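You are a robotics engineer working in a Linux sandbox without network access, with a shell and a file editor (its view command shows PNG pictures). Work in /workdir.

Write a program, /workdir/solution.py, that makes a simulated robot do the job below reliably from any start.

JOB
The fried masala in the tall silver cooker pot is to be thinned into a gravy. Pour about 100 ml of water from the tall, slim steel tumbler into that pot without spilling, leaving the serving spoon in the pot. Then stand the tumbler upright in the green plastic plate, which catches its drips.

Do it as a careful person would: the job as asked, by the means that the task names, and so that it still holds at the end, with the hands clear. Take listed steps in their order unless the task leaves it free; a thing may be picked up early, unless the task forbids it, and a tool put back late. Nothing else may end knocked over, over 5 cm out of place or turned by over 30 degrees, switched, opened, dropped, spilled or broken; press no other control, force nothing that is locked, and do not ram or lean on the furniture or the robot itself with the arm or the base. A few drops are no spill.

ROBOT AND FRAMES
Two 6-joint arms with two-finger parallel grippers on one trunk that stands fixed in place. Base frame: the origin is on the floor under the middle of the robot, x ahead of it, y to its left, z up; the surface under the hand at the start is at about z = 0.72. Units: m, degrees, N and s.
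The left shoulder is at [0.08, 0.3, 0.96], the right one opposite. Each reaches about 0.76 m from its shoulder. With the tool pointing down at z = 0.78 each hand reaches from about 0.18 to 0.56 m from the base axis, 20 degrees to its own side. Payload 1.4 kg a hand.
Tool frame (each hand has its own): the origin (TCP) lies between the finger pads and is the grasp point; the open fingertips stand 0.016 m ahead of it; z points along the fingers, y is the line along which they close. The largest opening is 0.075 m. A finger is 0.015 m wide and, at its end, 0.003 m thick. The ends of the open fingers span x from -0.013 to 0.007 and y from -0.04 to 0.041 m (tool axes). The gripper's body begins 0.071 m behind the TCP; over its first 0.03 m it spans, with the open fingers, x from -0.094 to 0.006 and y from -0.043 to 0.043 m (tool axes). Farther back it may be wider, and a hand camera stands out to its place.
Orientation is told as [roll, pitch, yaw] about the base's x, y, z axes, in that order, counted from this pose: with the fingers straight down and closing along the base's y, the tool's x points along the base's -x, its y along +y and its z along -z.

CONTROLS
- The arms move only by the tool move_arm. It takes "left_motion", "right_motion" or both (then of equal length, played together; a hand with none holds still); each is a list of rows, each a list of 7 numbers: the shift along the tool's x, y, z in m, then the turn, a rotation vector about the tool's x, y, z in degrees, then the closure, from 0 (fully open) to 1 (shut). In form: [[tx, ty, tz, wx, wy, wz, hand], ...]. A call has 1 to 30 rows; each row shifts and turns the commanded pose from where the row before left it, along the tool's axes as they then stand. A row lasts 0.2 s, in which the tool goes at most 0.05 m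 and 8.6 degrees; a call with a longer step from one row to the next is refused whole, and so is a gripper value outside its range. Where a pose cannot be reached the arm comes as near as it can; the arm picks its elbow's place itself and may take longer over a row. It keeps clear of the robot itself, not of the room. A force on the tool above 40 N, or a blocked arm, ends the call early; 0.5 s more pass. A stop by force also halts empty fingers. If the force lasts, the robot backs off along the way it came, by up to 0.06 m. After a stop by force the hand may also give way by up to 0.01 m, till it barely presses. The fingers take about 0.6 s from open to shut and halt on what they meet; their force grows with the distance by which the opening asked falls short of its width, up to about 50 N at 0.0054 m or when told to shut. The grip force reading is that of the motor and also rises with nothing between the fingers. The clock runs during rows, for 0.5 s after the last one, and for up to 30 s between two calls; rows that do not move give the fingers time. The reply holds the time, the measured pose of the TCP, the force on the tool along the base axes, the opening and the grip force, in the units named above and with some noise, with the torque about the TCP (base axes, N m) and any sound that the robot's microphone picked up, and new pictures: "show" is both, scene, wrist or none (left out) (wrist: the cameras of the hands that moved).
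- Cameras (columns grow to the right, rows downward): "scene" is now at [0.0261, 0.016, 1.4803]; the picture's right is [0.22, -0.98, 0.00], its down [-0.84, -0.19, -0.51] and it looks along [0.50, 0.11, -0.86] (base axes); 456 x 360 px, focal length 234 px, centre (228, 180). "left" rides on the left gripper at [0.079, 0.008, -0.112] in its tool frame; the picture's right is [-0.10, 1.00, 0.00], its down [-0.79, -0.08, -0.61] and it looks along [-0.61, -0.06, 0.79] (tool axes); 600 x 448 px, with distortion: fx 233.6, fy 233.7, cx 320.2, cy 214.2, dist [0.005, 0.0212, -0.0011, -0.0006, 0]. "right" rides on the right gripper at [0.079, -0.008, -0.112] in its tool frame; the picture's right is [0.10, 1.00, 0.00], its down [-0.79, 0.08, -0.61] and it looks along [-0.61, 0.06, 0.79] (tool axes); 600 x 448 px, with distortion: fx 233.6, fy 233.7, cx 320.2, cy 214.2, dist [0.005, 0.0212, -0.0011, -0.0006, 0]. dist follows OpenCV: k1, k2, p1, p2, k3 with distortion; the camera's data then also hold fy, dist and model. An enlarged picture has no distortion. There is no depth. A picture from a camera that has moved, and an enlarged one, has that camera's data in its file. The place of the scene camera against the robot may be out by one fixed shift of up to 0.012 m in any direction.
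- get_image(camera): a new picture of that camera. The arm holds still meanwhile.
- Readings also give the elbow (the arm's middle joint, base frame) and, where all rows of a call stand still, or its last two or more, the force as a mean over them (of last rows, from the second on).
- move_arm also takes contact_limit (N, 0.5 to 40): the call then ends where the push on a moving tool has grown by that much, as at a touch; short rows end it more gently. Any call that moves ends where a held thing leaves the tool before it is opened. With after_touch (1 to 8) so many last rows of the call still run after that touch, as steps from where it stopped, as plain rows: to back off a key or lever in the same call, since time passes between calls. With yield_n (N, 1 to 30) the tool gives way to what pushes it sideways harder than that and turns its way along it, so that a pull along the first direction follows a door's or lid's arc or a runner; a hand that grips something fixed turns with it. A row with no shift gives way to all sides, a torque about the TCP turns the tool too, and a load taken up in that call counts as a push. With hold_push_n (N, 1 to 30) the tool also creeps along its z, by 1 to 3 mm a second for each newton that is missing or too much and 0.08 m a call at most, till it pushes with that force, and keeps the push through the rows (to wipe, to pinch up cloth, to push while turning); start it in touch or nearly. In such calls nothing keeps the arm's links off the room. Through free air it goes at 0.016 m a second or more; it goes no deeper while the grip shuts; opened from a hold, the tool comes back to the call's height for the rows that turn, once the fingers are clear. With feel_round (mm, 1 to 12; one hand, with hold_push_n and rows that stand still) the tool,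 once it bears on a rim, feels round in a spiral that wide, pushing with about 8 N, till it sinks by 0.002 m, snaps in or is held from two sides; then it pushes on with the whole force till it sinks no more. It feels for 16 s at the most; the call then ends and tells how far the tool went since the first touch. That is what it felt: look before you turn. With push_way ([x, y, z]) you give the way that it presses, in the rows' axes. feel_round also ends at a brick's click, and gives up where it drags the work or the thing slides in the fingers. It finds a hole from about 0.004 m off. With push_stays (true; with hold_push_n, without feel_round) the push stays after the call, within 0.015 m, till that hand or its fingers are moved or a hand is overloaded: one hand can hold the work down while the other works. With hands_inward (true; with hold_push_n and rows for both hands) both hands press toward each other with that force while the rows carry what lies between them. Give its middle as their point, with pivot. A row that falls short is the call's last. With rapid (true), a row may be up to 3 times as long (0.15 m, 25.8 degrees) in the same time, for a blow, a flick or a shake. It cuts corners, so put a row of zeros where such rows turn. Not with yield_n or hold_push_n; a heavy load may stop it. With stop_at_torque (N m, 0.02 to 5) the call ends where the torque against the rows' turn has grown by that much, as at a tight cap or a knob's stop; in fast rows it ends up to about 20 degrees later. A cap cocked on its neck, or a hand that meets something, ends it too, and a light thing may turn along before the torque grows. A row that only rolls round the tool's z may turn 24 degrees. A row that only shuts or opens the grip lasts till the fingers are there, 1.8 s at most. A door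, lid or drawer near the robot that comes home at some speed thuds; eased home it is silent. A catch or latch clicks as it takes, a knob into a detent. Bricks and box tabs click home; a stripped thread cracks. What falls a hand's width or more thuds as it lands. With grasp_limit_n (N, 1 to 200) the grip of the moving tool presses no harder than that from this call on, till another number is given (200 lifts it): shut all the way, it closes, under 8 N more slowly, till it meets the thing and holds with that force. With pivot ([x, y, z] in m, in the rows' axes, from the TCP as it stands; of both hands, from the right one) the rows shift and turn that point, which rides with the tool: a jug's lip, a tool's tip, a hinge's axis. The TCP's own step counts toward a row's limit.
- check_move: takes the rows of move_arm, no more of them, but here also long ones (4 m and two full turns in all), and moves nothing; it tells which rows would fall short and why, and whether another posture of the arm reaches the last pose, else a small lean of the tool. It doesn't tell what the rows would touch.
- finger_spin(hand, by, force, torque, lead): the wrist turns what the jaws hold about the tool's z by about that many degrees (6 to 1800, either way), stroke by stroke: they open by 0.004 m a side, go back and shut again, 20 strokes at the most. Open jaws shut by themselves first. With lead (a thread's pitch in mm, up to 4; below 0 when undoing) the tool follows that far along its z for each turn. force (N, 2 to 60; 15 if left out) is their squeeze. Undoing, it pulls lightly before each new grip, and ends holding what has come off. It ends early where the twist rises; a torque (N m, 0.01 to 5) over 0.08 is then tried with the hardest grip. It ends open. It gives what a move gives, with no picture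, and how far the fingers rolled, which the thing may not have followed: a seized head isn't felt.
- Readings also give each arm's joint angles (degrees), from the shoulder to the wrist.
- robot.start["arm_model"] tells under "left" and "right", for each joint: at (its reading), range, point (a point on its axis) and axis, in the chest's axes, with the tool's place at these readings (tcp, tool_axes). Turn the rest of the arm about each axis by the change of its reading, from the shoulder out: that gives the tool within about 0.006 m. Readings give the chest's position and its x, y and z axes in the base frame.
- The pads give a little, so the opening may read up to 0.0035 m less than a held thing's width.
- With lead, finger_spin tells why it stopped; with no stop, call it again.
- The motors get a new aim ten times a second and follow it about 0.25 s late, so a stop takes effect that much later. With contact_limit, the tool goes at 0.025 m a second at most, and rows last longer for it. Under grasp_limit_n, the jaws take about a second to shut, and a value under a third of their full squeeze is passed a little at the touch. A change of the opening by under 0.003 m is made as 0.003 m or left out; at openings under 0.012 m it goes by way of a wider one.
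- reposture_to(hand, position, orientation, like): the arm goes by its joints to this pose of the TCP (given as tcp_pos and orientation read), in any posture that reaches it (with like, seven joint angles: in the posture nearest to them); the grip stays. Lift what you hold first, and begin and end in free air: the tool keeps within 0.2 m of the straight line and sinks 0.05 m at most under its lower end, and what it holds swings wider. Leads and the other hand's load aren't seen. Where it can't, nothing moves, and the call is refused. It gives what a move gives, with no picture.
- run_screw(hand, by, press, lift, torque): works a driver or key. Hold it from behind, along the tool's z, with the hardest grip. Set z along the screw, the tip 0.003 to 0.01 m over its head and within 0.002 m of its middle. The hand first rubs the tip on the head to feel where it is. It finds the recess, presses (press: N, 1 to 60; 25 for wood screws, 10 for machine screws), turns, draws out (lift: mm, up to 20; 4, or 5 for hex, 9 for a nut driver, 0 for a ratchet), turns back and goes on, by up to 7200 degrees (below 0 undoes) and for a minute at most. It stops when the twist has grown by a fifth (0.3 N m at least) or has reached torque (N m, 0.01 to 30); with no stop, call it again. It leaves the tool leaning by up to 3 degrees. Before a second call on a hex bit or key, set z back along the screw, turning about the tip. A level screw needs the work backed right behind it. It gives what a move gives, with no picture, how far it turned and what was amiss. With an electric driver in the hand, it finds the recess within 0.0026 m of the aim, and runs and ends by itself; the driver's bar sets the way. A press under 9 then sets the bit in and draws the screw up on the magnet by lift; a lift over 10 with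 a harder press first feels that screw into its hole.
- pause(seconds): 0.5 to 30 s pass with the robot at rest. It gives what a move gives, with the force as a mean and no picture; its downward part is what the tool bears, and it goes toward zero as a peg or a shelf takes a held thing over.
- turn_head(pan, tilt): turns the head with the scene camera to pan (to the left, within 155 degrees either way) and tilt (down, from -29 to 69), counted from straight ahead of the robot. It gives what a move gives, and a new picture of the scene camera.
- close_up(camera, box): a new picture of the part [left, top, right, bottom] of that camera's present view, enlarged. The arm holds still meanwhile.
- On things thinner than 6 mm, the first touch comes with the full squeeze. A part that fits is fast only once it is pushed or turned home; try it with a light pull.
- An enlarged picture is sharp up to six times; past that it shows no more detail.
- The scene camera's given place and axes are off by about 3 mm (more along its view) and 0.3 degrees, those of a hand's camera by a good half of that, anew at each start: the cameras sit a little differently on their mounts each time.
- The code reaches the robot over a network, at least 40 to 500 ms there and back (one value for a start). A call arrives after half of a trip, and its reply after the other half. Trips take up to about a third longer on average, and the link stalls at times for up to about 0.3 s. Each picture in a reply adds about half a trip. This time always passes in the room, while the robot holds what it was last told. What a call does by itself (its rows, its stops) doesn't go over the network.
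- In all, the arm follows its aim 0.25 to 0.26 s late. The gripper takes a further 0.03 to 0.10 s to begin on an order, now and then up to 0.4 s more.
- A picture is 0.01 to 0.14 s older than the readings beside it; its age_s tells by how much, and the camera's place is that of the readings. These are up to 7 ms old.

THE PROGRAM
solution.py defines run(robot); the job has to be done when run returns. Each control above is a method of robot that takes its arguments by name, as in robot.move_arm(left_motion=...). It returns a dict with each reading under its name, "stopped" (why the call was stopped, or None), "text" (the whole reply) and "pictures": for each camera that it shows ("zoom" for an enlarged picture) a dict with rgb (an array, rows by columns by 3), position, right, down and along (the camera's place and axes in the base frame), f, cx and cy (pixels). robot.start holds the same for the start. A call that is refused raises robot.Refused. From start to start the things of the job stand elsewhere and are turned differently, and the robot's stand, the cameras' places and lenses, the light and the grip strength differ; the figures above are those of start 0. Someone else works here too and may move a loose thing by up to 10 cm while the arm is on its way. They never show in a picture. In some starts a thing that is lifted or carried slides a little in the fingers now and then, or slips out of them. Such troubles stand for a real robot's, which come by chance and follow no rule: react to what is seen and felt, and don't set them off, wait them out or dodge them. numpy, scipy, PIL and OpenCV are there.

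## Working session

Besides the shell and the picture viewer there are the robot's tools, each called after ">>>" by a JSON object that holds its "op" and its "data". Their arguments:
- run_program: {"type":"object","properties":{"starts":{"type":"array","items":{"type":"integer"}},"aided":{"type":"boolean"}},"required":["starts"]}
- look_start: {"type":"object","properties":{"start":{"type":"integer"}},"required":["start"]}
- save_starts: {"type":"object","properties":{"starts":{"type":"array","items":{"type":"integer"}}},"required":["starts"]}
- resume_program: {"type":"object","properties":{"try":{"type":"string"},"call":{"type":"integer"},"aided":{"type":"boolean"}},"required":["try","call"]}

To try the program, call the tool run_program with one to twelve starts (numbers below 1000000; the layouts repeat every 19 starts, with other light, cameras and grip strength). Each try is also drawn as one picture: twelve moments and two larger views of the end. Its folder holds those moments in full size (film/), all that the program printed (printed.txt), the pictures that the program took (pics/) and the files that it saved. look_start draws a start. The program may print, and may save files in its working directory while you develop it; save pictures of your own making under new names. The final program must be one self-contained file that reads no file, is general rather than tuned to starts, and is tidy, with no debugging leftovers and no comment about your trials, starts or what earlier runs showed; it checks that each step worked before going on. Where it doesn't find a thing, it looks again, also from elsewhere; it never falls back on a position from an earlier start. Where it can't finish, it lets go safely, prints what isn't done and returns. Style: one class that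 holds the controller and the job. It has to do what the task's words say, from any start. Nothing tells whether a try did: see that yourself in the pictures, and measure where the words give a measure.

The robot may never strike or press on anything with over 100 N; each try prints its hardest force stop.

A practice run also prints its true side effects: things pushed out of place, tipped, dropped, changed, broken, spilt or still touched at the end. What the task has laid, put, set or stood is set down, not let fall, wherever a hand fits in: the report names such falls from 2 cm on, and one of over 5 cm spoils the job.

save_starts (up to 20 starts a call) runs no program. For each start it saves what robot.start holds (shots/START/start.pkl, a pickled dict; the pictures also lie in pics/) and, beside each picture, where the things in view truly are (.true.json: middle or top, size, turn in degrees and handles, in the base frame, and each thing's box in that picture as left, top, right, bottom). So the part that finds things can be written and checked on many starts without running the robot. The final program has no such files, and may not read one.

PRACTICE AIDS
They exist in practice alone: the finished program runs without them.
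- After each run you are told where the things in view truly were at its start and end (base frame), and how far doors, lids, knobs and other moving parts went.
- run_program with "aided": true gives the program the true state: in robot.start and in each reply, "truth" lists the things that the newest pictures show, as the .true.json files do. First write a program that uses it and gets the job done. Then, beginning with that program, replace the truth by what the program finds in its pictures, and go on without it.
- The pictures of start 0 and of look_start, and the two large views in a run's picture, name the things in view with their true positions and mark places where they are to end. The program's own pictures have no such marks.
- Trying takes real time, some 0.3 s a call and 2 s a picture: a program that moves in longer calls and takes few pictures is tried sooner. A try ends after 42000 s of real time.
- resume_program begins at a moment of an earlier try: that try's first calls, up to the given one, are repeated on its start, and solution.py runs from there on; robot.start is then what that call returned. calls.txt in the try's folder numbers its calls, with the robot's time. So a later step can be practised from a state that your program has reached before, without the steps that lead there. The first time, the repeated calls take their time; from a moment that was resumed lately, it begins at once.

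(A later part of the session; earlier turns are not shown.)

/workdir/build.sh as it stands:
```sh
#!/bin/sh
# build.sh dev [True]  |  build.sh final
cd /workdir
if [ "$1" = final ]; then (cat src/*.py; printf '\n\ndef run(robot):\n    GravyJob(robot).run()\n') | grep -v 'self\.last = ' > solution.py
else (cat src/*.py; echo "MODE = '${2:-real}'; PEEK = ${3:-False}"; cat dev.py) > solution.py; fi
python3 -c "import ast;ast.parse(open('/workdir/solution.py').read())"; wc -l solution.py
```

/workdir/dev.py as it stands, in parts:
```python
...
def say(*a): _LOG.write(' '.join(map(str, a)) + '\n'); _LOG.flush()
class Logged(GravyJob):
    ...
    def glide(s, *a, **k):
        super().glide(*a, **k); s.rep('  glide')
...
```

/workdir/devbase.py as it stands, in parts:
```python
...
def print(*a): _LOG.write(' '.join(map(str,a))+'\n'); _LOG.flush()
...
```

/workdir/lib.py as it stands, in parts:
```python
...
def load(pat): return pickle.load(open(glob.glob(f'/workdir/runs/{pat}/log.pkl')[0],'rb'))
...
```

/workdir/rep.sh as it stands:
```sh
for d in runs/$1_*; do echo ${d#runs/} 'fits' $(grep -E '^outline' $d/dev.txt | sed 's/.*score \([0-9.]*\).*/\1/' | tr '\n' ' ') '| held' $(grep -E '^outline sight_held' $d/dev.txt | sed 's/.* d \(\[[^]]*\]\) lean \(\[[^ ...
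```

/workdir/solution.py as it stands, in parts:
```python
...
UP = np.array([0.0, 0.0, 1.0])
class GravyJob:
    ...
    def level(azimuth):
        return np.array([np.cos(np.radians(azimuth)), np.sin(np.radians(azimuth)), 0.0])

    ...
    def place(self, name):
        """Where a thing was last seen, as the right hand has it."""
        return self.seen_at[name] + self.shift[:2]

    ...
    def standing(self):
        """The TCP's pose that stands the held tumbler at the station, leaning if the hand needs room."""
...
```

```bash
cd /workdir; cat src/30_plan.py; ls runs | tail -20; nproc
```

```text
    # ------------------------------------------------------------------ planning

    def hand_points(self):
        """Corners of the open gripper, its wrist and its camera, in tool axes."""
        boxes = [((-0.013, 0.007), 0.042, (0.016, 0.0)), ((-0.035, 0.008), 0.05, (-0.03, -0.03)),
                 ((-0.07, 0.01), 0.06, (-0.06, -0.071)), ((-0.094, 0.006), 0.05, (-0.071, -0.1)),
                 ((-0.09, 0.0), 0.04, (-0.15, -0.22)), ((0.065, 0.095), 0.016, (-0.1, -0.13))]
        return np.array([(x, s * y, z) for xs, y, zs in boxes for x in xs for s in (-1, 0, 1)
                         for z in zs])

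    def tumbler_points(self):
        """Points on the tumbler's wall, from the middle of its mouth, with z along its axis."""
        return np.array([self.RIM_R * self.level(a) - depth * UP for a in range(0, 360, 30)
                         for depth in np.linspace(0, self.HEIGHT, 9)])

    def place(self, name):
        """Where a thing was last seen, as the right hand has it."""
        return self.seen_at[name] + self.shift[:2]

    def aloft(self, pos):
        """The point over pos at which the TCP carries the tumbler clear of the pot."""
        return np.r_[pos[:2], self.CARRY_Z + self.shift[2]]

    def clearance(self, pos, axes):
        """Least room from the hand to the pot and the plate, and from the wrist to the robot."""
        points, wrist = pos + self.hand_points() @ axes.T, pos - 0.2 * axes[:, 2] - self.chest
        own = min(wrist[0] - 0.175, np.linalg.norm(wrist - self.model["right"]["point"][1]) - 0.125)
        things = ((self.place("pot"), self.POT_OUTER_R, self.POT_RIM_Z),
                  (self.place("plate"), self.PLATE_R, self.PLATE_RIM_Z))
        return min(own, *(np.maximum(np.linalg.norm(points[:, :2] - middle, axis=1) - radius,
                                     points[:, 2] - top - self.shift[2]).min()
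                          for middle, radius, top in things))

    def way(self, mouth, azimuth, steps):
        """The TCP's poses beside a standing tumbler, for steps of (back, up, slope)."""
        return [(mouth + (up - self.GRIP_DEPTH) * UP - (back + self.GRIP_SHORT) * self.level(azimuth),
                 self.sideways(azimuth, slope) @ self.skew.T) for back, up, slope in steps]

    def side_azimuth(self, mouth, steps):
        """The azimuth from which the hand takes these steps best."""
        best = None
        for swing in (0, 12, -12, 25, -25, 35, -35, 45, -45, 55, -55):
            azimuth = self.bearing(mouth) + swing
            poses = self.way(mouth, azimuth, steps)
            worth = min(0.03, *(self.clearance(*pose) for pose in poses)) - abs(swing) * 1e-4
            if (best is None or worth > best[0]) and self.reachable("right", poses):
                best = worth, azimuth
        if best is None:
            raise RuntimeError("the right arm cannot reach that place from the side")
        return best[1]

    def holding(self, frame, mouth):
        """The TCP's pose that gives the held tumbler these axes and this middle of its mouth."""
        mouth_in_tool, frame_in_tool = self.held
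        axes = frame @ frame_in_tool.T
        return mouth - axes @ mouth_in_tool, axes

    def standing(self):
        """The TCP's pose that stands the held tumbler at the station, leaning if the hand needs room."""
        mouth, azimuth = self.station
        for lean in (0, 3, 6, 9, 12):
            frame = self.turn(UP, azimuth) @ self.turn([0, 1, 0], lean)
            pos, axes = self.holding(frame, mouth + self.HEIGHT * (frame[:, 2] - UP))
            room = (pos + self.hand_points() @ axes.T)[:, 2].min() - mouth[2] + self.HEIGHT
            if room > 0.004 and self.inverse("right", pos - 0.025 * UP, axes, slack=5) is not None:
                break
        return pos, axes

    def tilted(self, plan, tilt):
        """The TCP's pose with the tumbler tilted, its lip over the pot and all clear of the rim."""
        pot = self.place("pot")
        spout = self.turn(UP, plan["azimuth"]) @ self.turn([1, 0, 0], -tilt)
        frame = spout @ self.turn(UP, plan["twist"])
        back = np.interp(tilt, [0, self.GAUGE_TILT, 58], [plan["back"] + 0.08, plan["back"], 0])
        lip = np.r_[pot, 0.0] + plan["offset"] - back * self.level(self.bearing(pot))
        mouth = lip - self.RIM_R * spout[:, 1]
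        pos, axes = self.holding(frame, mouth)
        points = np.vstack([mouth + self.tumbler_points() @ frame.T,
                            pos + self.hand_points() @ axes.T])
        beyond = np.linalg.norm(points[:, :2] - pot, axis=1) - self.POT_OUTER_R - 0.012
        lowest = (points[:, 2] + 1.5 * np.maximum(beyond, 0)).min()
        gap = np.interp(tilt, [self.GAUGE_TILT, 62], [0.038, 0.022])
        return pos + (self.POT_RIM_Z + self.shift[2] + gap - lowest) * UP, axes

    def can_pour(self, plan):
        """Whether the right arm reaches all tilts of a plan, and the left one a place to watch from."""
        tilts = (self.MAX_TILT, 75, 66, 58, 52, self.GAUGE_TILT, 30, 15, 0)
        return (self.reachable("right", (self.tilted(plan, tilt) for tilt in tilts))
                and any(self.watch_joints(plan, self.tilted(plan, self.GAUGE_TILT), distance) is not None
                        for distance in self.GAUGE_DISTANCES))

    def plan_pour(self):
        """A way to pour that both arms reach, at best with the whole tumbler over the pot.

        The lip is put on the near side and past the middle, where the water misses the spoon.
        The twist about the tumbler's axis keeps the lower finger out of the trickle.
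        """
        bearing = self.bearing(self.place("pot"))
        for near, past, twist in ((0.025, 0.03, 15), (0.032, 0.028, 12), (0.04, 0.024, 10), (0.05, 0.018, 8),
                                  (0.057, 0.012, 4), (0.064, 0.004, 0), (0.07, 0.0, 0)):
            offset = past * self.level(bearing + 90) - near * self.level(bearing)
            for back, swing in itertools.product((0.0, 0.02, 0.04), (5, 14, -4, 22)):
                plan = {"azimuth": bearing + swing, "twist": twist, "back": back, "offset": offset}
                if self.can_pour(plan):
                    return plan
        raise RuntimeError("the pot is out of the arms' reach")

    def watch_joints(self, plan, pose, distance):
        """Left arm angles with its camera on the tumbler's axis and its fingers aside, or None."""
        mouth, frame = self.in_hand(pose)
        for droop in (20, 30, 10, 0):
            sight = self.unit(np.array([-0.33, np.tan(np.radians(droop)), 1.0]))
            axes = Rotation.align_vectors([-frame[:, 2], -self.level(plan["azimuth"])],
                                          [sight, [1, 0, 0]], weights=[np.inf, 1])[0].as_matrix()
            q = self.inverse("left", mouth + distance * frame[:, 2] - axes @ self.LEFT_CAMERA, axes)
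            if q is not None:
                return q
        return None
017_start15
017_start16
017_start19
017_start20
017_start21
017_start22
017_start23
017_start37
017_start8
018_start13
018_start16
018_start23
018_start24
018_start25
018_start35
019_start26
019_start27
019_start28
019_start29
020_start35
2
```

```bash
cd /workdir; sh build.sh dev real; tail -3 solution.py; grep -n "^MODE" solution.py
```

```text
1046 solution.py
        J.run(); say('END at', J.state['time']); J.tag = 'end'
        if 'pot' in J.seen_at: J.zoom('scene', np.r_[J.seen_at['pot'], 0.78], 0.17)
    finally: J.save()
963:MODE = 'real'; PEEK = False
```

>>> {"op": "run_program", "data": {"starts": [40,41,42,43,44,45]}}

```text
start 40: the program ran to its end; ended at 113 s after 71 calls; force stops 0; side effects: none; picture: runs/021_start40/film.png
truly, at the start (base frame, m): steel tumbler middle [0.678, -0.045, 0.784], turned -119.0 degrees; pressure cooker pot middle [0.58, 0.2, 0.788], turned 90.0 degrees; green plastic plate middle [0.492, -0.173, 0.729], turned -167.0 degrees; steel serving spoon middle [0.597, 0.232, 0.812], turned 61.0 degrees; aluminium cover plate middle [0.808, -0.315, 0.801], turned -90.0 degrees; matchbox middle [0.772, 0.428, 0.727], turned -42.0 degrees; black iron pot middle [0.808, -0.315, 0.764], turned -90.0 degrees; eggshell half middle [0.729, 0.059, 0.732], turned -150.0 degrees; eggshell half middle [0.776, 0.139, 0.732], turned 110.0 degrees; soya chunk middle [0.789, -0.154, 0.728], turned 108.0 degrees; open soya chunk packet middle [0.785, -0.146, 0.734]; eggshell half middle [0.763, 0.093, 0.732], turned 160.0 degrees
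truly, at the end (base frame, m): steel tumbler middle [0.49, -0.168, 0.788], turned -90.0 degrees; pressure cooker pot middle [0.58, 0.2, 0.788], turned 90.0 degrees; green plastic plate middle [0.492, -0.173, 0.729], turned -167.0 degrees; aluminium cover plate middle [0.808, -0.315, 0.801], turned -90.0 degrees; steel mixing bowl middle [0.78, -0.62, 0.751], turned -90.0 degrees
truly, parts that move: power key slides from 0 (shut) to 2 (open) mm: -0 at the start, -0 to -0 on the way, -0 at the end; plus key slides from 0 (shut) to 2 (open) mm: -0 at the start, -0 to -0 on the way, -0 at the end; black gas knob turns from 0 (shut) to 160 (open) degrees: 0 at the start, 0 to 0 on the way, 0 at the end; minus key slides from 0 (shut) to 2 (open) mm: -0 at the start, -0 to -0 on the way, -0 at the end
Poured 101 ml into the pot.
The tumbler stands in the plate.

start 41: the program ran to its end; ended at 93 s after 64 calls; force stops 0; side effects: none; picture: runs/021_start41/film.png
truly, at the start (base frame, m): steel tumbler middle [0.523, -0.022, 0.784], turned -20.0 degrees; pressure cooker pot middle [0.58, 0.2, 0.788], turned 90.0 degrees; green plastic plate middle [0.56, -0.178, 0.729], turned -167.0 degrees; steel serving spoon middle [0.597, 0.232, 0.812], turned 61.0 degrees; aluminium cover plate middle [0.808, -0.315, 0.801], turned -90.0 degrees; matchbox middle [0.772, 0.428, 0.727], turned -42.0 degrees; black iron pot middle [0.808, -0.315, 0.764], turned -90.0 degrees; eggshell half middle [0.729, 0.059, 0.732], turned -150.0 degrees; eggshell half middle [0.776, 0.139, 0.732], turned 110.0 degrees; soya chunk middle [0.769, -0.132, 0.728], turned -171.0 degrees; soya chunk middle [0.789, -0.154, 0.728], turned 108.0 degrees; open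 soya chunk packet middle [0.785, -0.146, 0.734]; eggshell half middle [0.763, 0.093, 0.732], turned 160.0 degrees
truly, at the end (base frame, m): steel tumbler middle [0.563, -0.175, 0.788], turned -38.0 degrees; pressure cooker pot middle [0.58, 0.2, 0.788], turned 90.0 degrees; green plastic plate middle [0.56, -0.178, 0.729], turned -167.0 degrees; aluminium cover plate middle [0.808, -0.315, 0.801], turned -90.0 degrees; steel mixing bowl middle [0.78, -0.62, 0.751], turned -90.0 degrees
truly, parts that move: black gas knob turns from 0 (shut) to 160 (open) degrees: 0 at the start, 0 to 0 on the way, 0 at the end; power key slides from 0 (shut) to 2 (open) mm: -0 at the start, -0 to -0 on the way, -0 at the end; plus key slides from 0 (shut) to 2 (open) mm: -0 at the start, -0 to -0 on the way, -0 at the end; minus key slides from 0 (shut) to 2 (open) mm: -0 at the start, -0 to -0 on the way, -0 at the end
Poured 96 ml into the pot.
The tumbler stands in the plate.

start 42: the program ran to its end; ended at 95 s after 67 calls; force stops 0; side effects: none; picture: runs/021_start42/film.png
truly, at the start (base frame, m): steel tumbler middle [0.649, -0.09, 0.784], turned -159.0 degrees; pressure cooker pot middle [0.58, 0.15, 0.788], turned 90.0 degrees; green plastic plate middle [0.533, -0.307, 0.729], turned 110.0 degrees; steel serving spoon middle [0.597, 0.182, 0.812], turned 61.0 degrees; matchbox middle [0.772, 0.378, 0.727], turned -42.0 degrees; aluminium cover plate middle [0.808, -0.365, 0.801], turned -90.0 degrees; open soya chunk packet middle [0.785, -0.196, 0.734]; soya chunk middle [0.789, -0.204, 0.728], turned 108.0 degrees; black iron pot middle [0.808, -0.365, 0.764], turned -90.0 degrees; soya chunk middle [0.807, -0.202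, 0.729], turned 11.0 degrees
truly, at the end (base frame, m): steel tumbler middle [0.538, -0.304, 0.788], turned -179.0 degrees; pressure cooker pot middle [0.58, 0.15, 0.788], turned 90.0 degrees; green plastic plate middle [0.533, -0.307, 0.729], turned 110.0 degrees; aluminium cover plate middle [0.808, -0.365, 0.801], turned -90.0 degrees; black iron pot middle [0.808, -0.365, 0.764], turned -90.0 degrees
truly, parts that move: power key slides from 0 (shut) to 2 (open) mm: -0 at the start, -0 to -0 on the way, -0 at the end; plus key slides from 0 (shut) to 2 (open) mm: -0 at the start, -0 to -0 on the way, -0 at the end; black gas knob turns from 0 (shut) to 160 (open) degrees: 0 at the start, 0 to 0 on the way, 0 at the end; minus key slides from 0 (shut) to 2 (open) mm: -0 at the start, -0 to -0 on the way, -0 at the end
Poured 95 ml into the pot.
The tumbler stands in the plate.

start 43: the program ran to its end; ended at 100 s after 65 calls; force stops 0; side effects: none; picture: runs/021_start43/film.png
truly, at the start (base frame, m): steel tumbler middle [0.51, -0.008, 0.784], turned -112.0 degrees; pressure cooker pot middle [0.58, 0.2, 0.788], turned 90.0 degrees; green plastic plate middle [0.533, -0.204, 0.729], turned -70.0 degrees; steel serving spoon middle [0.597, 0.232, 0.812], turned 61.0 degrees; aluminium cover plate middle [0.808, -0.315, 0.801], turned -90.0 degrees; matchbox middle [0.772, 0.428, 0.727], turned -42.0 degrees; black iron pot middle [0.808, -0.315, 0.764], turned -90.0 degrees; soya chunk middle [0.769, -0.132, 0.728], turned -171.0 degrees; eggshell half middle [0.729, 0.059, 0.732], turned -150.0 degrees; eggshell half middle [0.776, 0.139, 0.732], turned 110.0 degrees; soya chunk middle [0.789, -0.154, 0.728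], turned 108.0 degrees; open soya chunk packet middle [0.785, -0.146, 0.734]; eggshell half middle [0.763, 0.093, 0.732], turned 160.0 degrees
truly, at the end (base frame, m): steel tumbler middle [0.535, -0.2, 0.788], turned -130.0 degrees; pressure cooker pot middle [0.58, 0.2, 0.788], turned 90.0 degrees; green plastic plate middle [0.533, -0.204, 0.729], turned -70.0 degrees; aluminium cover plate middle [0.808, -0.315, 0.801], turned -90.0 degrees; steel mixing bowl middle [0.78, -0.62, 0.751], turned -90.0 degrees
truly, parts that move: power key slides from 0 (shut) to 2 (open) mm: -0 at the start, -0 to -0 on the way, -0 at the end; black gas knob turns from 0 (shut) to 160 (open) degrees: 0 at the start, 0 to 0 on the way, 0 at the end; plus key slides from 0 (shut) to 2 (open) mm: -0 at the start, -0 to -0 on the way, -0 at the end; minus key slides from 0 (shut) to 2 (open) mm: -0 at the start, -0 to -0 on the way, -0 at the end
Poured 96 ml into the pot.
The tumbler stands in the plate.

start 44: the program ran to its end; ended at 117 s after 65 calls; force stops 0; side effects: none; picture: runs/021_start44/film.png
truly, at the start (base frame, m): steel tumbler middle [0.705, 0.012, 0.784], turned 65.0 degrees; pressure cooker pot middle [0.63, 0.25, 0.788], turned 90.0 degrees; green plastic plate middle [0.563, -0.223, 0.729], turned 89.0 degrees; steel serving spoon middle [0.647, 0.282, 0.812], turned 61.0 degrees
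truly, at the end (base frame, m): steel tumbler middle [0.562, -0.217, 0.788], turned 48.0 degrees; pressure cooker pot middle [0.63, 0.25, 0.788], turned 90.0 degrees; green plastic plate middle [0.563, -0.223, 0.729], turned 89.0 degrees
truly, parts that move: power key slides from 0 (shut) to 2 (open) mm: -0 at the start, -0 to -0 on the way, -0 at the end; black gas knob turns from 0 (shut) to 160 (open) degrees: 0 at the start, 0 to 0 on the way, 0 at the end; plus key slides from 0 (shut) to 2 (open) mm: -0 at the start, -0 to -0 on the way, -0 at the end; minus key slides from 0 (shut) to 2 (open) mm: -0 at the start, -0 to -0 on the way, -0 at the end
Poured 95 ml into the pot.
The tumbler stands in the plate.

start 45: the program ran to its end; ended at 146 s after 80 calls; force stops 0; side effects: none; picture: runs/021_start45/film.png
truly, at the start (base frame, m): steel tumbler middle [0.514, -0.024, 0.784], turned -72.0 degrees; pressure cooker pot middle [0.58, 0.2, 0.788], turned 90.0 degrees; green plastic plate middle [0.477, -0.256, 0.729], turned 93.0 degrees; steel serving spoon middle [0.597, 0.232, 0.812], turned 61.0 degrees; aluminium cover plate middle [0.808, -0.315, 0.801], turned -90.0 degrees; matchbox middle [0.772, 0.428, 0.727], turned -42.0 degrees; black iron pot middle [0.808, -0.315, 0.764], turned -90.0 degrees; eggshell half middle [0.729, 0.059, 0.732], turned -150.0 degrees; soya chunk middle [0.769, -0.132, 0.728], turned -171.0 degrees; eggshell half middle [0.776, 0.139, 0.732], turned 110.0 degrees; soya chunk middle [0.789, -0.154, 0.728], turned 108.0 degrees; open soya chunk packet middle [0.785, -0.146, 0.734]; eggshell half middle [0.763, 0.093, 0.732], turned 160.0 degrees
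truly, at the end (base frame, m): steel tumbler middle [0.479, -0.248, 0.788], turned -76.0 degrees; pressure cooker pot middle [0.58, 0.2, 0.788], turned 90.0 degrees; green plastic plate middle [0.477, -0.256, 0.729], turned 93.0 degrees; aluminium cover plate middle [0.808, -0.315, 0.801], turned -90.0 degrees; steel mixing bowl middle [0.78, -0.62, 0.751], turned -90.0 degrees; black iron pot middle [0.808, -0.315, 0.764], turned -90.0 degrees
truly, parts that move: black gas knob turns from 0 (shut) to 160 (open) degrees: 0 at the start, 0 to 0 on the way, 0 at the end; power key slides from 0 (shut) to 2 (open) mm: -0 at the start, -0 to -0 on the way, -0 at the end; plus key slides from 0 (shut) to 2 (open) mm: -0 at the start, -0 to -0 on the way, -0 at the end; minus key slides from 0 (shut) to 2 (open) mm: -0 at the start, -0 to -0 on the way, -0 at the end
Poured 99 ml into the pot.
The tumbler stands in the plate.
```

```bash
cd /workdir; sh rep.sh 021; ls runs/021_start40; cat runs/021_start45/printed.txt
```

```text
021_start40 fits 0.4 0.62 0.59 0.53 0.54 0.52 0.58 0.54 0.58 | held [0.1 1.8 0.1][ 0.2 -0.9] [3.6 1.3 0.2][0.1 1.2] [-0.1 0.1 5.8][-0.9 -2.3] [-0.8 -1. -0.7][ 0.4 -0.3] | way 1 letgo 0 stop 0 | water 126.9 0.77 ;126.1 0.8 ;goal 82.37 reached 82.43;25.4 0.62 ; TIP at 68.9 END at 111.7
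021_start41 fits 0.41 0.59 0.64 0.64 0.58 0.69 0.68 0.68 0.74 | held [ 0.4 -1.2 0.9][ 0.5 -0.2] [0.1 0.6 0.1][ 0. -0.6] [0.1 0. 0.3][-0.1 0.2] [-0.1 -0.5 -0.5][0.1 0.3] | way 0 letgo 0 stop 0 | water 142.2 0.89 ;141.5 0.86 ;goal 79.63 reached 79.31;45.6 0.67 ; TIP at 52.7 END at 92.0
021_start42 fits 0.37 0.54 0.52 0.41 0.52 0.47 0.63 0.53 0.57 | held [2.2 2.5 0.9][-0.4 -1.6] [-1.5 -0.2 1. ][-0.3 0.8] [0.9 0.5 1. ][-0.3 1.6] [-1. -0.4 -1.2][ 0.3 -1.4] | way 0 letgo 0 stop 0 | water 138.0 0.8 ;137.3 0.82 ;goal 80.35 reached 80.25;42.9 0.6 ; TIP at 54.6 END at 94.2
021_start43 fits 0.4 0.62 0.6 0.61 0.51 0.44 0.6 0.59 0.5 | held [-0.2 -0.7 -0.4][ 1. -0.9] [0.7 0.5 1.4][-1.1 -0.5] [-0. -0.2 -0. ][-0.2 0.5] [-0.9 -0.5 5.3][ 0.2 -2.1] | way 0 letgo 0 stop 0 | water 134.1 0.89 ;133.3 0.88 ;goal 81.04 reached 80.65;37.3 0.61 ; TIP at 55.7 END at 99.0
021_start44 fits 0.51 0.57 0.58 0.47 0.56 0.57 0.69 0.58 0.6 | held [ 0.2 -0.7 0.2][-0.5 -1. ] [0.7 0.7 0.4][0.1 0.2] [-0.1 0. 0.8][-0.1 0.9] [-0.7 -0.7 -1.9][-0.1 -0.7] | way 0 letgo 0 stop 0 | water 132.3 0.85 ;131.7 0.85 ;goal 81.35 reached 81.26;36.9 0.69 ; TIP at 68.0 END at 114.2
021_start45 fits 0.35 0.61 0.63 0.63 0.56 0.59 0.61 0.61 0.61 0.41 | held [0.2 1.5 0.1][-0.6 -0.2] [2.7 0.8 0.6][-0. 0.9] [0.3 0.2 0.2][-0. 0.1] [-0.4 0.3 -0.2][ 0.2 -0.5] [-3.2 -1.2 14.1][ 0.7 -6.4] | way 0 letgo 0 stop 0 | water 142.1 0.79 ;141.3 0.76 ;goal 79.65 reached 79.49;55.9 0.62 ;54.4 0.61 ;goal 81.37 reached 81.33;42.5 0.57 ; TIP at 69.4 TIP at 96.0 END at 143.4
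calls.txt
dev.txt
film
film.png
log.pkl
pics
printed.txt
solution.py
Poured 99 ml into the pot.
The tumbler stands in the plate.
```

View /workdir/runs/021_start45/film.png

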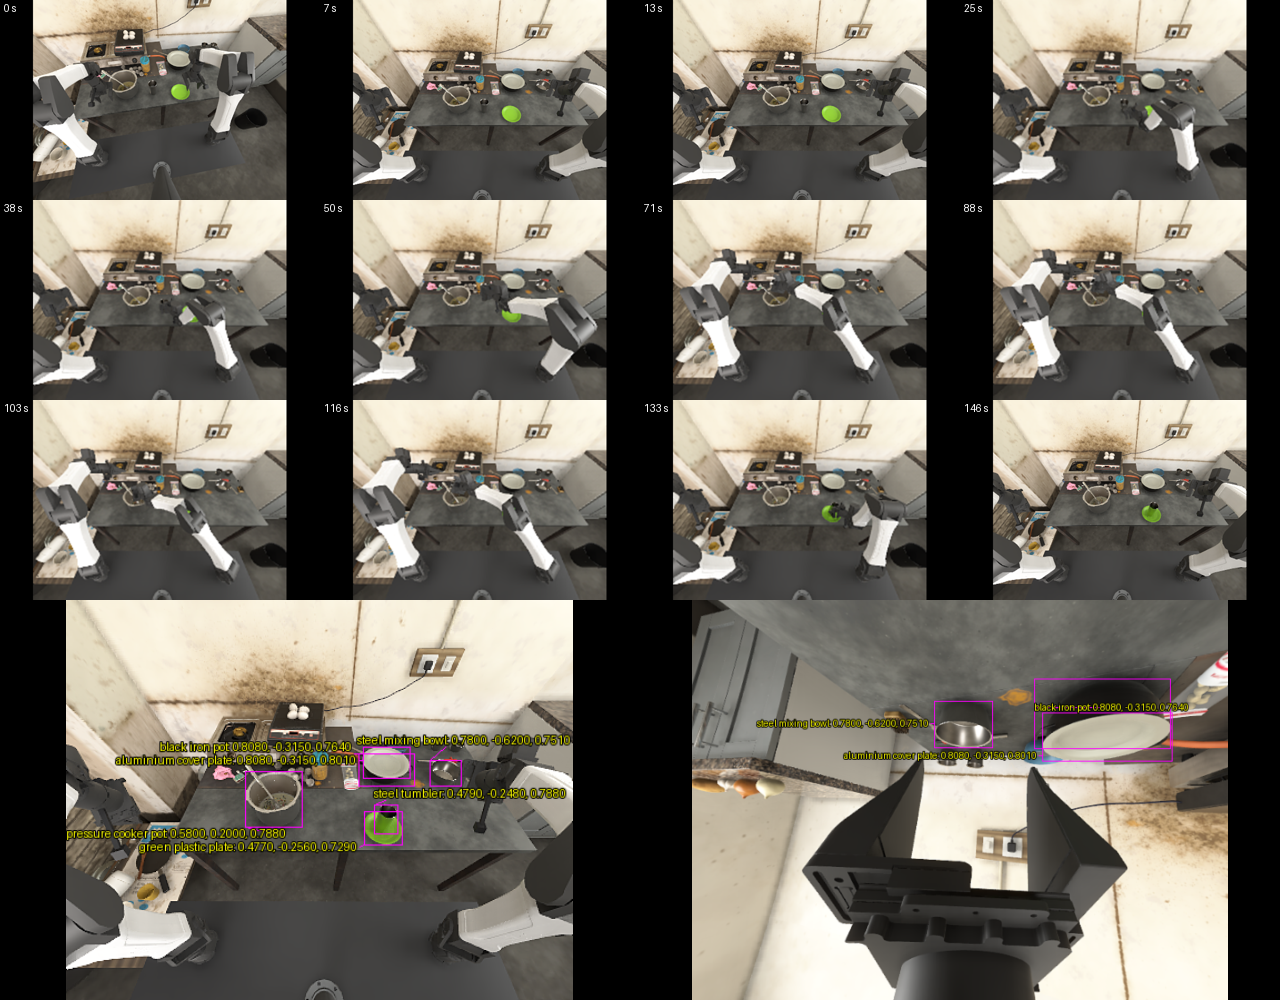

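```bash
cd /workdir; for d in runs/021_*; do echo $d $(stat -c %y $d/dev.txt | cut -c12-19) $(stat -c %y $d/film.png | cut -c12-19); done; cat > t30.py <<'E'
import pickle,sys,glob,numpy as np,cv2
ims=[]
for d in sorted(glob.glob(f'runs/{sys.argv[1]}_*')):
    L=pickle.load(open(d+'/log.pkl','rb'))
    e=[l for l in L if l['tag']=='end']
    if e:
        im=e[-1]['pics']['zoom']['rgb'].copy(); cv2.putText(im,d[5:],(5,20),0,0.6,(255,255,0),2); ims.append(cv2.resize(im,(456,360)))
while len(ims)%3: ims.append(ims[0]*0)
cv2.imwrite('pics/a.png',np.vstack([np.hstack(ims[i:i+3]) for i in range(0,len(ims),3)])[...,::-1])
E
python3 t30.py 021; cat runs/021_start40/dev.txt | cut -c1-200 | head -90
```

```text
runs/021_start40 15:10:47 00:00:00
runs/021_start41 15:06:32 00:00:00
runs/021_start42 15:07:01 00:00:00
runs/021_start43 15:09:59 00:00:00
runs/021_start44 15:12:26 00:00:00
runs/021_start45 15:28:48 00:00:00
  inspect pot [0.585  0.2033] [0.5866 0.2026] score 0.95 
search pot [0.56 0.  ] [0.5866 0.2026]
  inspect plate [ 0.4954 -0.1737] [ 0.4965 -0.1731] score 1.0 
search plate [0.56 0.  ] [ 0.4965 -0.1731]
  inspect tumbler [ 0.685  -0.0467] [ 0.687  -0.0456] score 0.6 
search tumbler [0.56 0.  ] [ 0.687  -0.0456]
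swing -25 room 0.041
  inspect pot [0.5866 0.2026] [0.5866 0.2029] score 0.95 LENIENT
  inspect plate [ 0.4965 -0.1731] [ 0.4966 -0.1729] score 1.0 LENIENT
  inspect tumbler [ 0.687  -0.0456] None score 0.11 LENIENT
MAKEWAY
  inspect tumbler [ 0.6822 -0.0451] [ 0.6869 -0.0458] score 0.57 
search tumbler [ 0.687 -0.046] [ 0.6869 -0.0458]
swing -25 room 0.041
outline sight_standing d [-9.1  0.4  4.3] lean [-2.2 -2.1] score 0.4 tool [-47.8   4.6 110.7] mouth [ 0.6759 -0.0427  0.8522] true None None
  glide t=28.3 p=[ 0.6002 -0.0378  0.8053] err=[ 0.2 -1.2  2.8] rot=[ 0.1  0.2 -0. ] dq=[-0.17 -0.5   0.12  0.51 -0.07  0.15] q=[ 35.  56.  93. -35. 127.  13.] w=0.0749
outline sight_standing d [ 0.1  2.  -1.4] lean [ 0.5 -0.5] score 0.62 tool [-65.5   2.9  53.3] mouth [ 0.672  -0.0386  0.8497] true None None
  inspect tumbler [ 0.6859 -0.0458] [ 0.6869 -0.0459] score 0.62 
search tumbler [ 0.674 -0.04 ] [ 0.6869 -0.0459]
  glide t=31.7 p=[ 0.6215 -0.0361  0.792 ] err=[-0.5  1.1  1.6] rot=[ 0.1 -0.1 -0.1] dq=[ 0.09 -0.27 -0.03  0.2   0.06  0.15] q=[ 33.  60.  87. -36. 124.  12.] w=0.0749
  settle t=32.7 p=[ 0.6216 -0.0377  0.7889] err=[-0.4 -0.5 -1.5] rot=[-0.3  0.2  0.1] dq=[-0.01  0.13 -0.13  0.1   0.06 -0.15] q=[ 33.  61.  87. -36. 124.  12.] w=0.0749
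outline sight_standing d [ 3.  -2.3  1. ] lean [-0.3  0.5] score 0.59 tool [-74.7  -1.7  30.9] mouth [ 0.6746 -0.0404  0.85  ] true None None
  glide t=35.9 p=[ 0.6515 -0.0431  0.7919] err=[ 0.6 -2.2  0.1] rot=[ 0.1 -0.3  0.1] dq=[-0.33 -0.11  0.55 -0.96 -0.37 -0.19] q=[ 31.  64.  79. -31. 122.  10.] w=0.0749
  settle t=36.9 p=[ 0.6506 -0.0402  0.7913] err=[-0.3  0.7 -0.5] rot=[-0.   0.1  0.3] dq=[-0.03  0.09 -0.05  0.04 -0.17 -0.09] q=[ 31.  64.  78. -30. 122.  11.] w=0.0749
outline sight_standing d [-1.7  4.3  0.6] lean [ 0.4 -0.5] score 0.53 tool [-62.    3.    1.8] mouth [ 0.6726 -0.0364  0.8493] true None None
  glide t=39.7 p=[ 0.6711 -0.0363  0.7929] err=[-0.2  1.3  0.4] rot=[-0.   0.1 -0.1] dq=[ 0.09  0.11 -0.53  0.7   0.18  0.17] q=[ 30.  68.  69. -25. 122.  10.] w=0.0749
  settle t=39.7 p=[ 0.6711 -0.0363  0.7929] err=[-0.2  1.3  0.4] rot=[-0.   0.1 -0.1] dq=[ 0.09  0.11 -0.53  0.7   0.18  0.17] q=[ 30.  68.  69. -25. 122.  10.] w=0.0749
outline sight_standing d [ 0.6 -2.6  0.6] lean [ 0.2 -0.6] score 0.54 tool [-53.9  -4.1 -16.3] mouth [ 0.673  -0.0388  0.8493] true None None
  glide t=46.1 p=[ 0.6711 -0.0371  0.8165] err=[-0.4  0.7 -5.4] rot=[-0.3  0.4  0.2] dq=[ 0.02  0.78 -0.43  0.06 -0.24 -0.14] q=[ 30.  65.  70. -22. 122.  10.] w=0.0601
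outline sight_held d [0.1 1.8 0.1] lean [ 0.2 -0.9] score 0.52 tool [-54.7  -1.2 -17.3] mouth [ 0.6729 -0.0361  0.8738] true None None
  glide t=49.9 p=[ 0.6706 -0.039   0.9624] err=[-0.9 -1.2 -8.7] rot=[-0.8  1.  -0.1] dq=[ 0.02  0.76 -0.27  0.82  0.16 -0.14] q=[ 30.  52.  60.   2. 122.  10.] w=0.059
plan [0.5755 0.208 ] {'azimuth': np.float64(49.58518250786016), 'twist': 15, 'back': 0.0, 'offset': array([-0.0389,  0.0038,  0.    ])}
  glide t=54.4 p=[0.5028 0.1335 0.9639] err=[-0.8  2.6 -1.3] rot=[-0.5 -0.  -0.1] dq=[ 0.41  0.36 -0.59  0.66  0.58 -0.13] q=[ 39.  37.  85. -10.  68. -12.] w=0.0583
  glide t=60.4 p=[0.5794 0.1677 0.9683] err=[-3.2  0.9  1.2] rot=[0.1 0.7 0.1] dq=[ 0.12 -0.29 -0.12  0.96 -0.25  0.59] q=[ 45.  56.  52.   6.  90. -50.] w=0.0583
  inspect pot [0.5866 0.2026] [0.5847 0.2061] score 0.68 LENIENT
outline sight_held d [3.6 1.3 0.2] lean [0.1 1.2] score 0.58 tool [-56.7   0.1 -13. ] mouth [0.5507 0.2006 1.0066] true None None
   rim [ -3.8   5.2 -13.2] 0.67
   rim [-0.2  0.1  0.1] 0.72
water 126.9 score 0.77 eps [ 0.  -0.6] D 0.225 true tilt None
   rim [ -4.1   4.6 -13.2] 0.65
   rim [-0.   0.2  0.2] 0.68
water 126.1 score 0.8 eps [-0.  -0.7] D 0.186 true tilt None
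  inspect pot [0.5866 0.2026] [0.5846 0.2053] score 0.68 LENIENT
TIP at 68.9
  glide t=74.1 p=[0.5808 0.1634 0.9421] err=[-2.1  1.1  2.3] rot=[0.1 0.7 0.2] dq=[ 0.11 -0.38 -0.26  1.16 -0.25  0.49] q=[ 47.  56.  63.  -8.  98. -68.] w=0.0583
  glide t=79.9 p=[0.5781 0.1682 0.9334] err=[-0.6  2.3 10.5] rot=[ 0.8 -0.7 -0.1] dq=[ 0.23 -0.69 -0.36  0.07  0.31  0.03] q=[ 50.  60.  67. -21. 107. -85.] w=0.0583
  glide t=86.1 p=[0.5814 0.1679 0.9709] err=[-0.5  4.7  2.5] rot=[ 0.3 -0.9  0.3] dq=[ 0.39  0.39 -0.4  -0.75  0.27 -0.28] q=[ 44.  55.  55.   2.  89. -51.] w=0.0576
tip goal 82.37 reached 82.43
outline sight_held d [-0.1  0.1  5.8] lean [-0.9 -2.3] score 0.54 tool [-61.1   1.  -17.3] mouth [0.5456 0.2002 1.0123] true None None
   rim [ -2.4   7.4 -10.2] 0.67
   rim [-0.2 -0.2  0.1] 0.72
water 25.4 score 0.62 eps [-0.3 -1.6] D 0.223 true tilt None
swing 0 room 0.04
  glide t=97.3 p=[ 0.4772 -0.171   0.8215] err=[-0.5 -0.2 -3.6] rot=[-0.7  1.1 -0.1] dq=[ 0.11  0.03 -0.61  1.86  0.35 -0.21] q=[ 18.  29. 146. -62.  92.  -1.] w=0.0576
outline sight_held d [-0.8 -1.  -0.7] lean [ 0.4 -0.3] score 0.58 tool [-60.1  -0.5 -18. ] mouth [ 0.4827 -0.1678  0.8839] true None None
  inspect plate [ 0.4965 -0.1731] [ 0.4958 -0.1712] score 0.67 LENIENT
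  glide t=101.3 p=[ 0.4815 -0.1677  0.7858] err=[2.8 1.6 2.4] rot=[ 0.1 -0.4  0.1] dq=[ 0.06 -0.05 -0.51  0.13 -0.02 -0.03] q=[ 18.  40. 144. -73.  92.  -1.] w=0.0576
  glide t=102.4 p=[ 0.4841 -0.1669  0.7857] err=[5.5 2.4 7.3] rot=[ 0.5 -1.6  0.2] dq=[ 0.06 -0.26 -0.44 -0.93 -0.02 -0.03] q=[ 18.  42. 144. -76.  92.  -1.] w=0.0576
  glide t=108.9 p=[ 0.4119 -0.1877  0.9254] err=[-1.1  1.  -0.5] rot=[-0.4  0.2  0.3] dq=[ 0.32 -0.03 -0.08  0.33  0.28 -0.2 ] q=[ 18.  -6. 133.   6.  92.  -1.] w=0.0745
  inspect plate [ 0.4965 -0.1731] [ 0.4958 -0.173 ] score 0.86 
search plate [ 0.497 -0.173] [ 0.4958 -0.173 ]
  inspect tumbler [ 0.4974 -0.1704] [ 0.499  -0.1697] score 0.42 
search tumbler [ 0.496 -0.173] [ 0.499  -0.1697]
END at 111.7
```

View /workdir/pics/a.png

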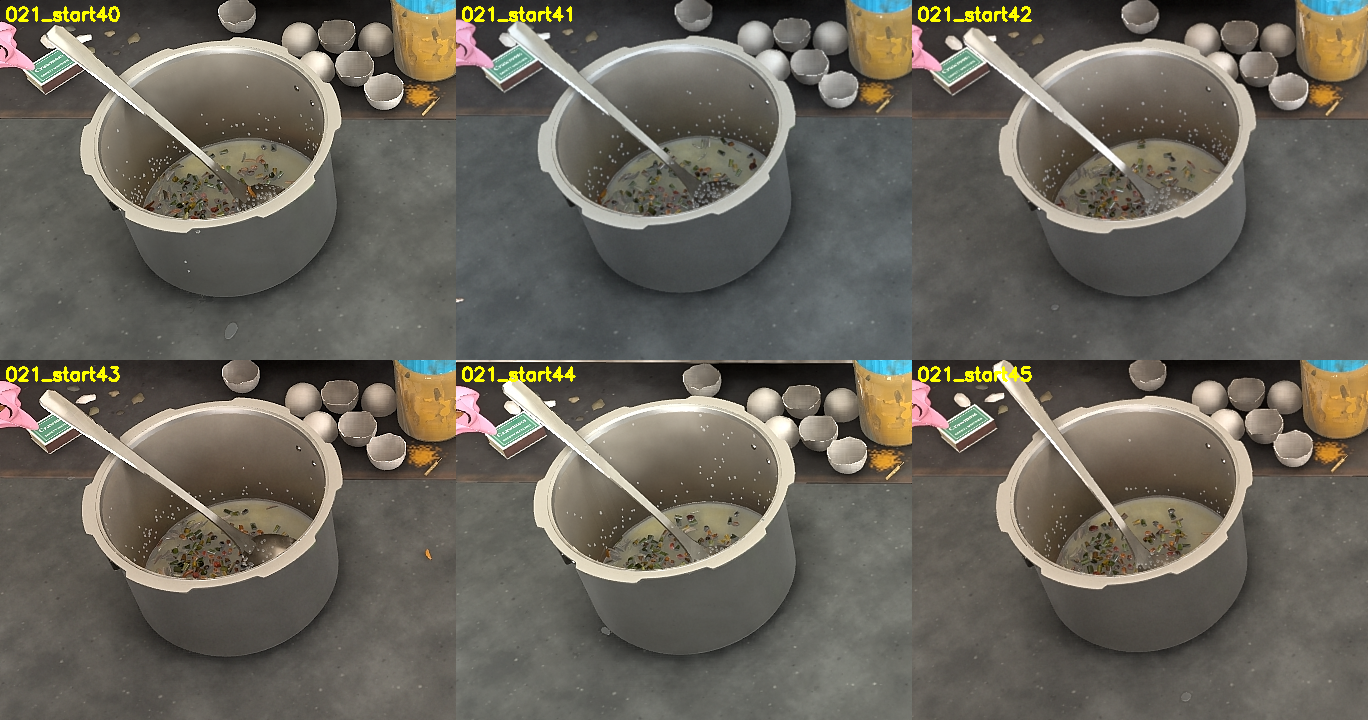

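```bash
cd /workdir; cat > t31.py <<'E'
import pickle,sys,glob,numpy as np,cv2
rows=[]
for d in sys.argv[1:]:
    L=pickle.load(open('runs/'+d+'/log.pkl','rb'))
    ims=[]
    for i,l in enumerate(L):
        if l['cam']=='scene' and 'zoom' in l['pics']:
            p=l['pics']['zoom']
            print(d,i,l['via'][2:],l['read']['time'],round(p['f']))
E
python3 t31.py 021_start43 021_start45
```

```text
021_start43 2 ['search', 'find'] 6.4 396
021_start43 3 ['inspect', 'search'] 6.4 899
021_start43 5 ['search', 'find'] 8.2 482
021_start43 6 ['inspect', 'search'] 8.2 1305
021_start43 8 ['search', 'find'] 9.8 507
021_start43 9 ['inspect', 'search'] 9.8 1348
021_start43 10 ['inspect', 'still_there'] 14.5 899
021_start43 11 ['inspect', 'still_there'] 14.5 1297
021_start43 12 ['inspect', 'still_there'] 14.5 1348
021_start43 15 ['search', 'reach_tumbler'] 19.0 1348
021_start43 16 ['inspect', 'search'] 19.0 1348
021_start43 21 ['inspect', 'still_there'] 47.2 899
021_start43 27 ['inspect', 'still_there'] 55.7 899
021_start43 32 ['inspect', 'still_there'] 84.4 1297
021_start43 33 ['search', 'find'] 99.0 785
021_start43 34 ['inspect', 'search'] 99.0 1297
021_start43 35 ['search', 'find'] 99.0 919
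021_start43 36 ['inspect', 'search'] 99.0 1348
021_start43 37 ['<module>', '_run_code'] 99.0 941
021_start45 2 ['search', 'find'] 7.5 398
021_start45 3 ['inspect', 'search'] 7.5 899
021_start45 5 ['search', 'find'] 10.3 485
021_start45 6 ['inspect', 'search'] 10.3 1100
021_start45 8 ['search', 'find'] 13.1 508
021_start45 9 ['inspect', 'search'] 13.1 1100
021_start45 10 ['inspect', 'still_there'] 18.8 899
021_start45 11 ['inspect', 'still_there'] 18.8 1100
021_start45 12 ['inspect', 'still_there'] 18.8 1100
021_start45 15 ['search', 'reach_tumbler'] 25.1 1100
021_start45 16 ['inspect', 'search'] 25.1 1100
021_start45 21 ['inspect', 'still_there'] 58.8 899
021_start45 27 ['inspect', 'still_there'] 69.4 899
021_start45 33 ['inspect', 'still_there'] 96.0 899
021_start45 38 ['inspect', 'still_there'] 125.6 1100
021_start45 39 ['search', 'find'] 143.4 759
021_start45 40 ['inspect', 'search'] 143.4 1100
021_start45 41 ['search', 'find'] 143.4 880
021_start45 42 ['inspect', 'search'] 143.4 1100
021_start45 43 ['<module>', '_run_code'] 143.4 939
```

```bash
cd /workdir; cat > t31.py <<'E'
import pickle,sys,glob,numpy as np,cv2
rows=[]
for a in sys.argv[1:]:
    d,idx=a.split(':')
    L=pickle.load(open('runs/'+d+'/log.pkl','rb'))
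    ims=[]
    for i in map(int,idx.split(',')):
        l=L[i]; p=list(l['pics'].values())[0]
        im=cv2.resize(p['rgb'],(456,360)).copy(); cv2.putText(im,f"{d[4:]} #{i} t={l['read']['time']}",(5,20),0,0.6,(255,255,0),2); ims.append(im)
    rows.append(ims)
n=max(map(len,rows))
cv2.imwrite('pics/a.png',np.vstack([np.hstack(r+[r[0]*0]*(n-len(r))) for r in rows])[...,::-1])
E
python3 t31.py 021_start43:3,9,27,37 021_start45:3,21,27,33
```

```text
(no output)
```

View /workdir/pics/a.png

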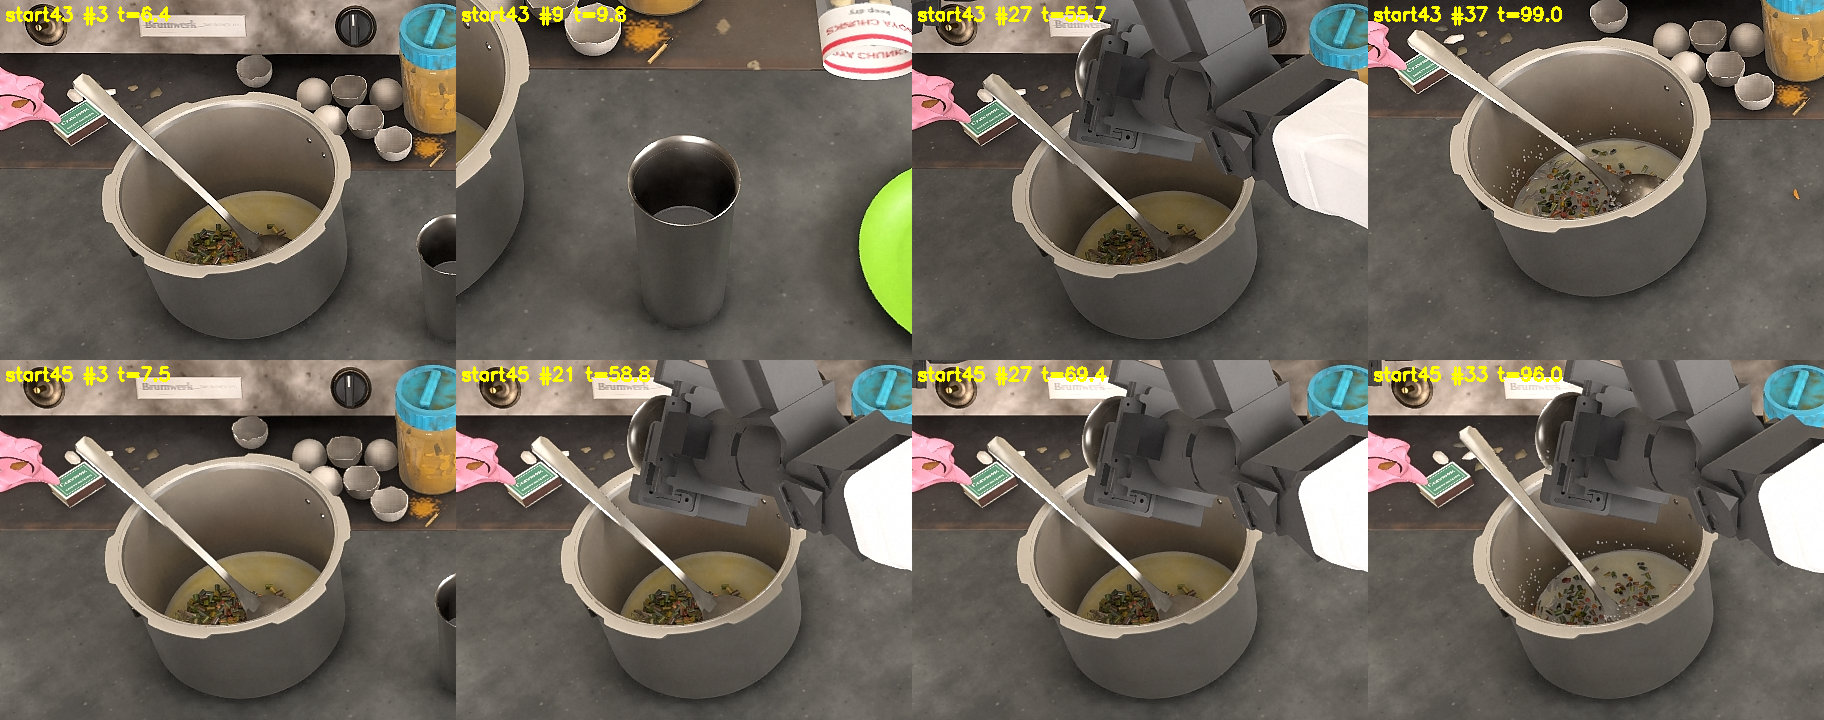

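```bash
cd /workdir; cat > fault.py <<'E'

import random as _r
_R = _r.SystemRandom()
def _off(lo=0.03, hi=0.10):
    a = _R.uniform(0, 6.283); return _R.uniform(lo, hi) * np.array([np.cos(a), np.sin(a)])
class Faulty(Logged):
    def once(s, k):
        d = s.__dict__.setdefault('_done', set())
        if k in d or k not in FAULTS: return False
        d.add(k); return True
    def hover(s):
        if s.once('tumbler'):
            while True:
                o = _off(); p = s.seen_at['tumbler'] + o
                if p[0] < 0.71 and p[0] > 0.45 and np.linalg.norm(p - s.seen_at['pot']) > 0.16: break
            say('FAULT tumbler', o); s.seen_at['tumbler'] = p
        super().hover()
    def sight_standing(s, spread, level, least=0.33):
        super().sight_standing(spread, level, least)
        if least < 0.3 and s.once('late'):
            az = s.station[1]; o = _R.uniform(0.02, 0.07) * s.level(az - 90) - _R.uniform(0.0, 0.04) * s.level(az)
            say('FAULT late', o); s.station = s.station[0] + o, az
    def grasp(s):
        super().grasp()
        if s.once('letgo'): say('FAULT letgo'); raise RuntimeError('injected')
    def carry_to_pot(s):
        if s.once('pot'):
            while True:
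                o = _off(); p = s.seen_at['pot'] + o
                if p[0] < 0.63 and p[1] < 0.25: break
            say('FAULT pot', o); s.seen_at['pot'] = p
        super().carry_to_pot()
    def carry_to_plate(s):
        if s.once('plate'):
            while True:
                o = _off(); p = s.seen_at['plate'] + o
                if 0.45 < p[0] < 0.66: break
            say('FAULT plate', o); s.seen_at['plate'] = p
        super().carry_to_plate()
    def lower(s):
        if np.linalg.norm(s.station[0][:2] - s.place('plate')) < 0.01 and s.once('retake'):
            o = _off(0.033, 0.036); say('FAULT retake', o)
            s.station = s.station[0] + np.r_[o, 0], s.station[1]
            pos, axes = s.standing(); s.glide([(pos + 0.035 * UP, axes)])
        super().lower()
Logged = Faulty
E
cat > buildf.sh <<'E'
cd /workdir
(cat src/*.py; echo "MODE = 'dry'; PEEK = False; FAULTS = '$1'.split(',')"; cat dev.py; cat fault.py) > solution.py
python3 -c "import ast;ast.parse(open('/workdir/solution.py').read())"; wc -l solution.py
E
sh buildf.sh tumbler,late,letgo,pot,plate,retake
```

```text
1092 solution.py
```

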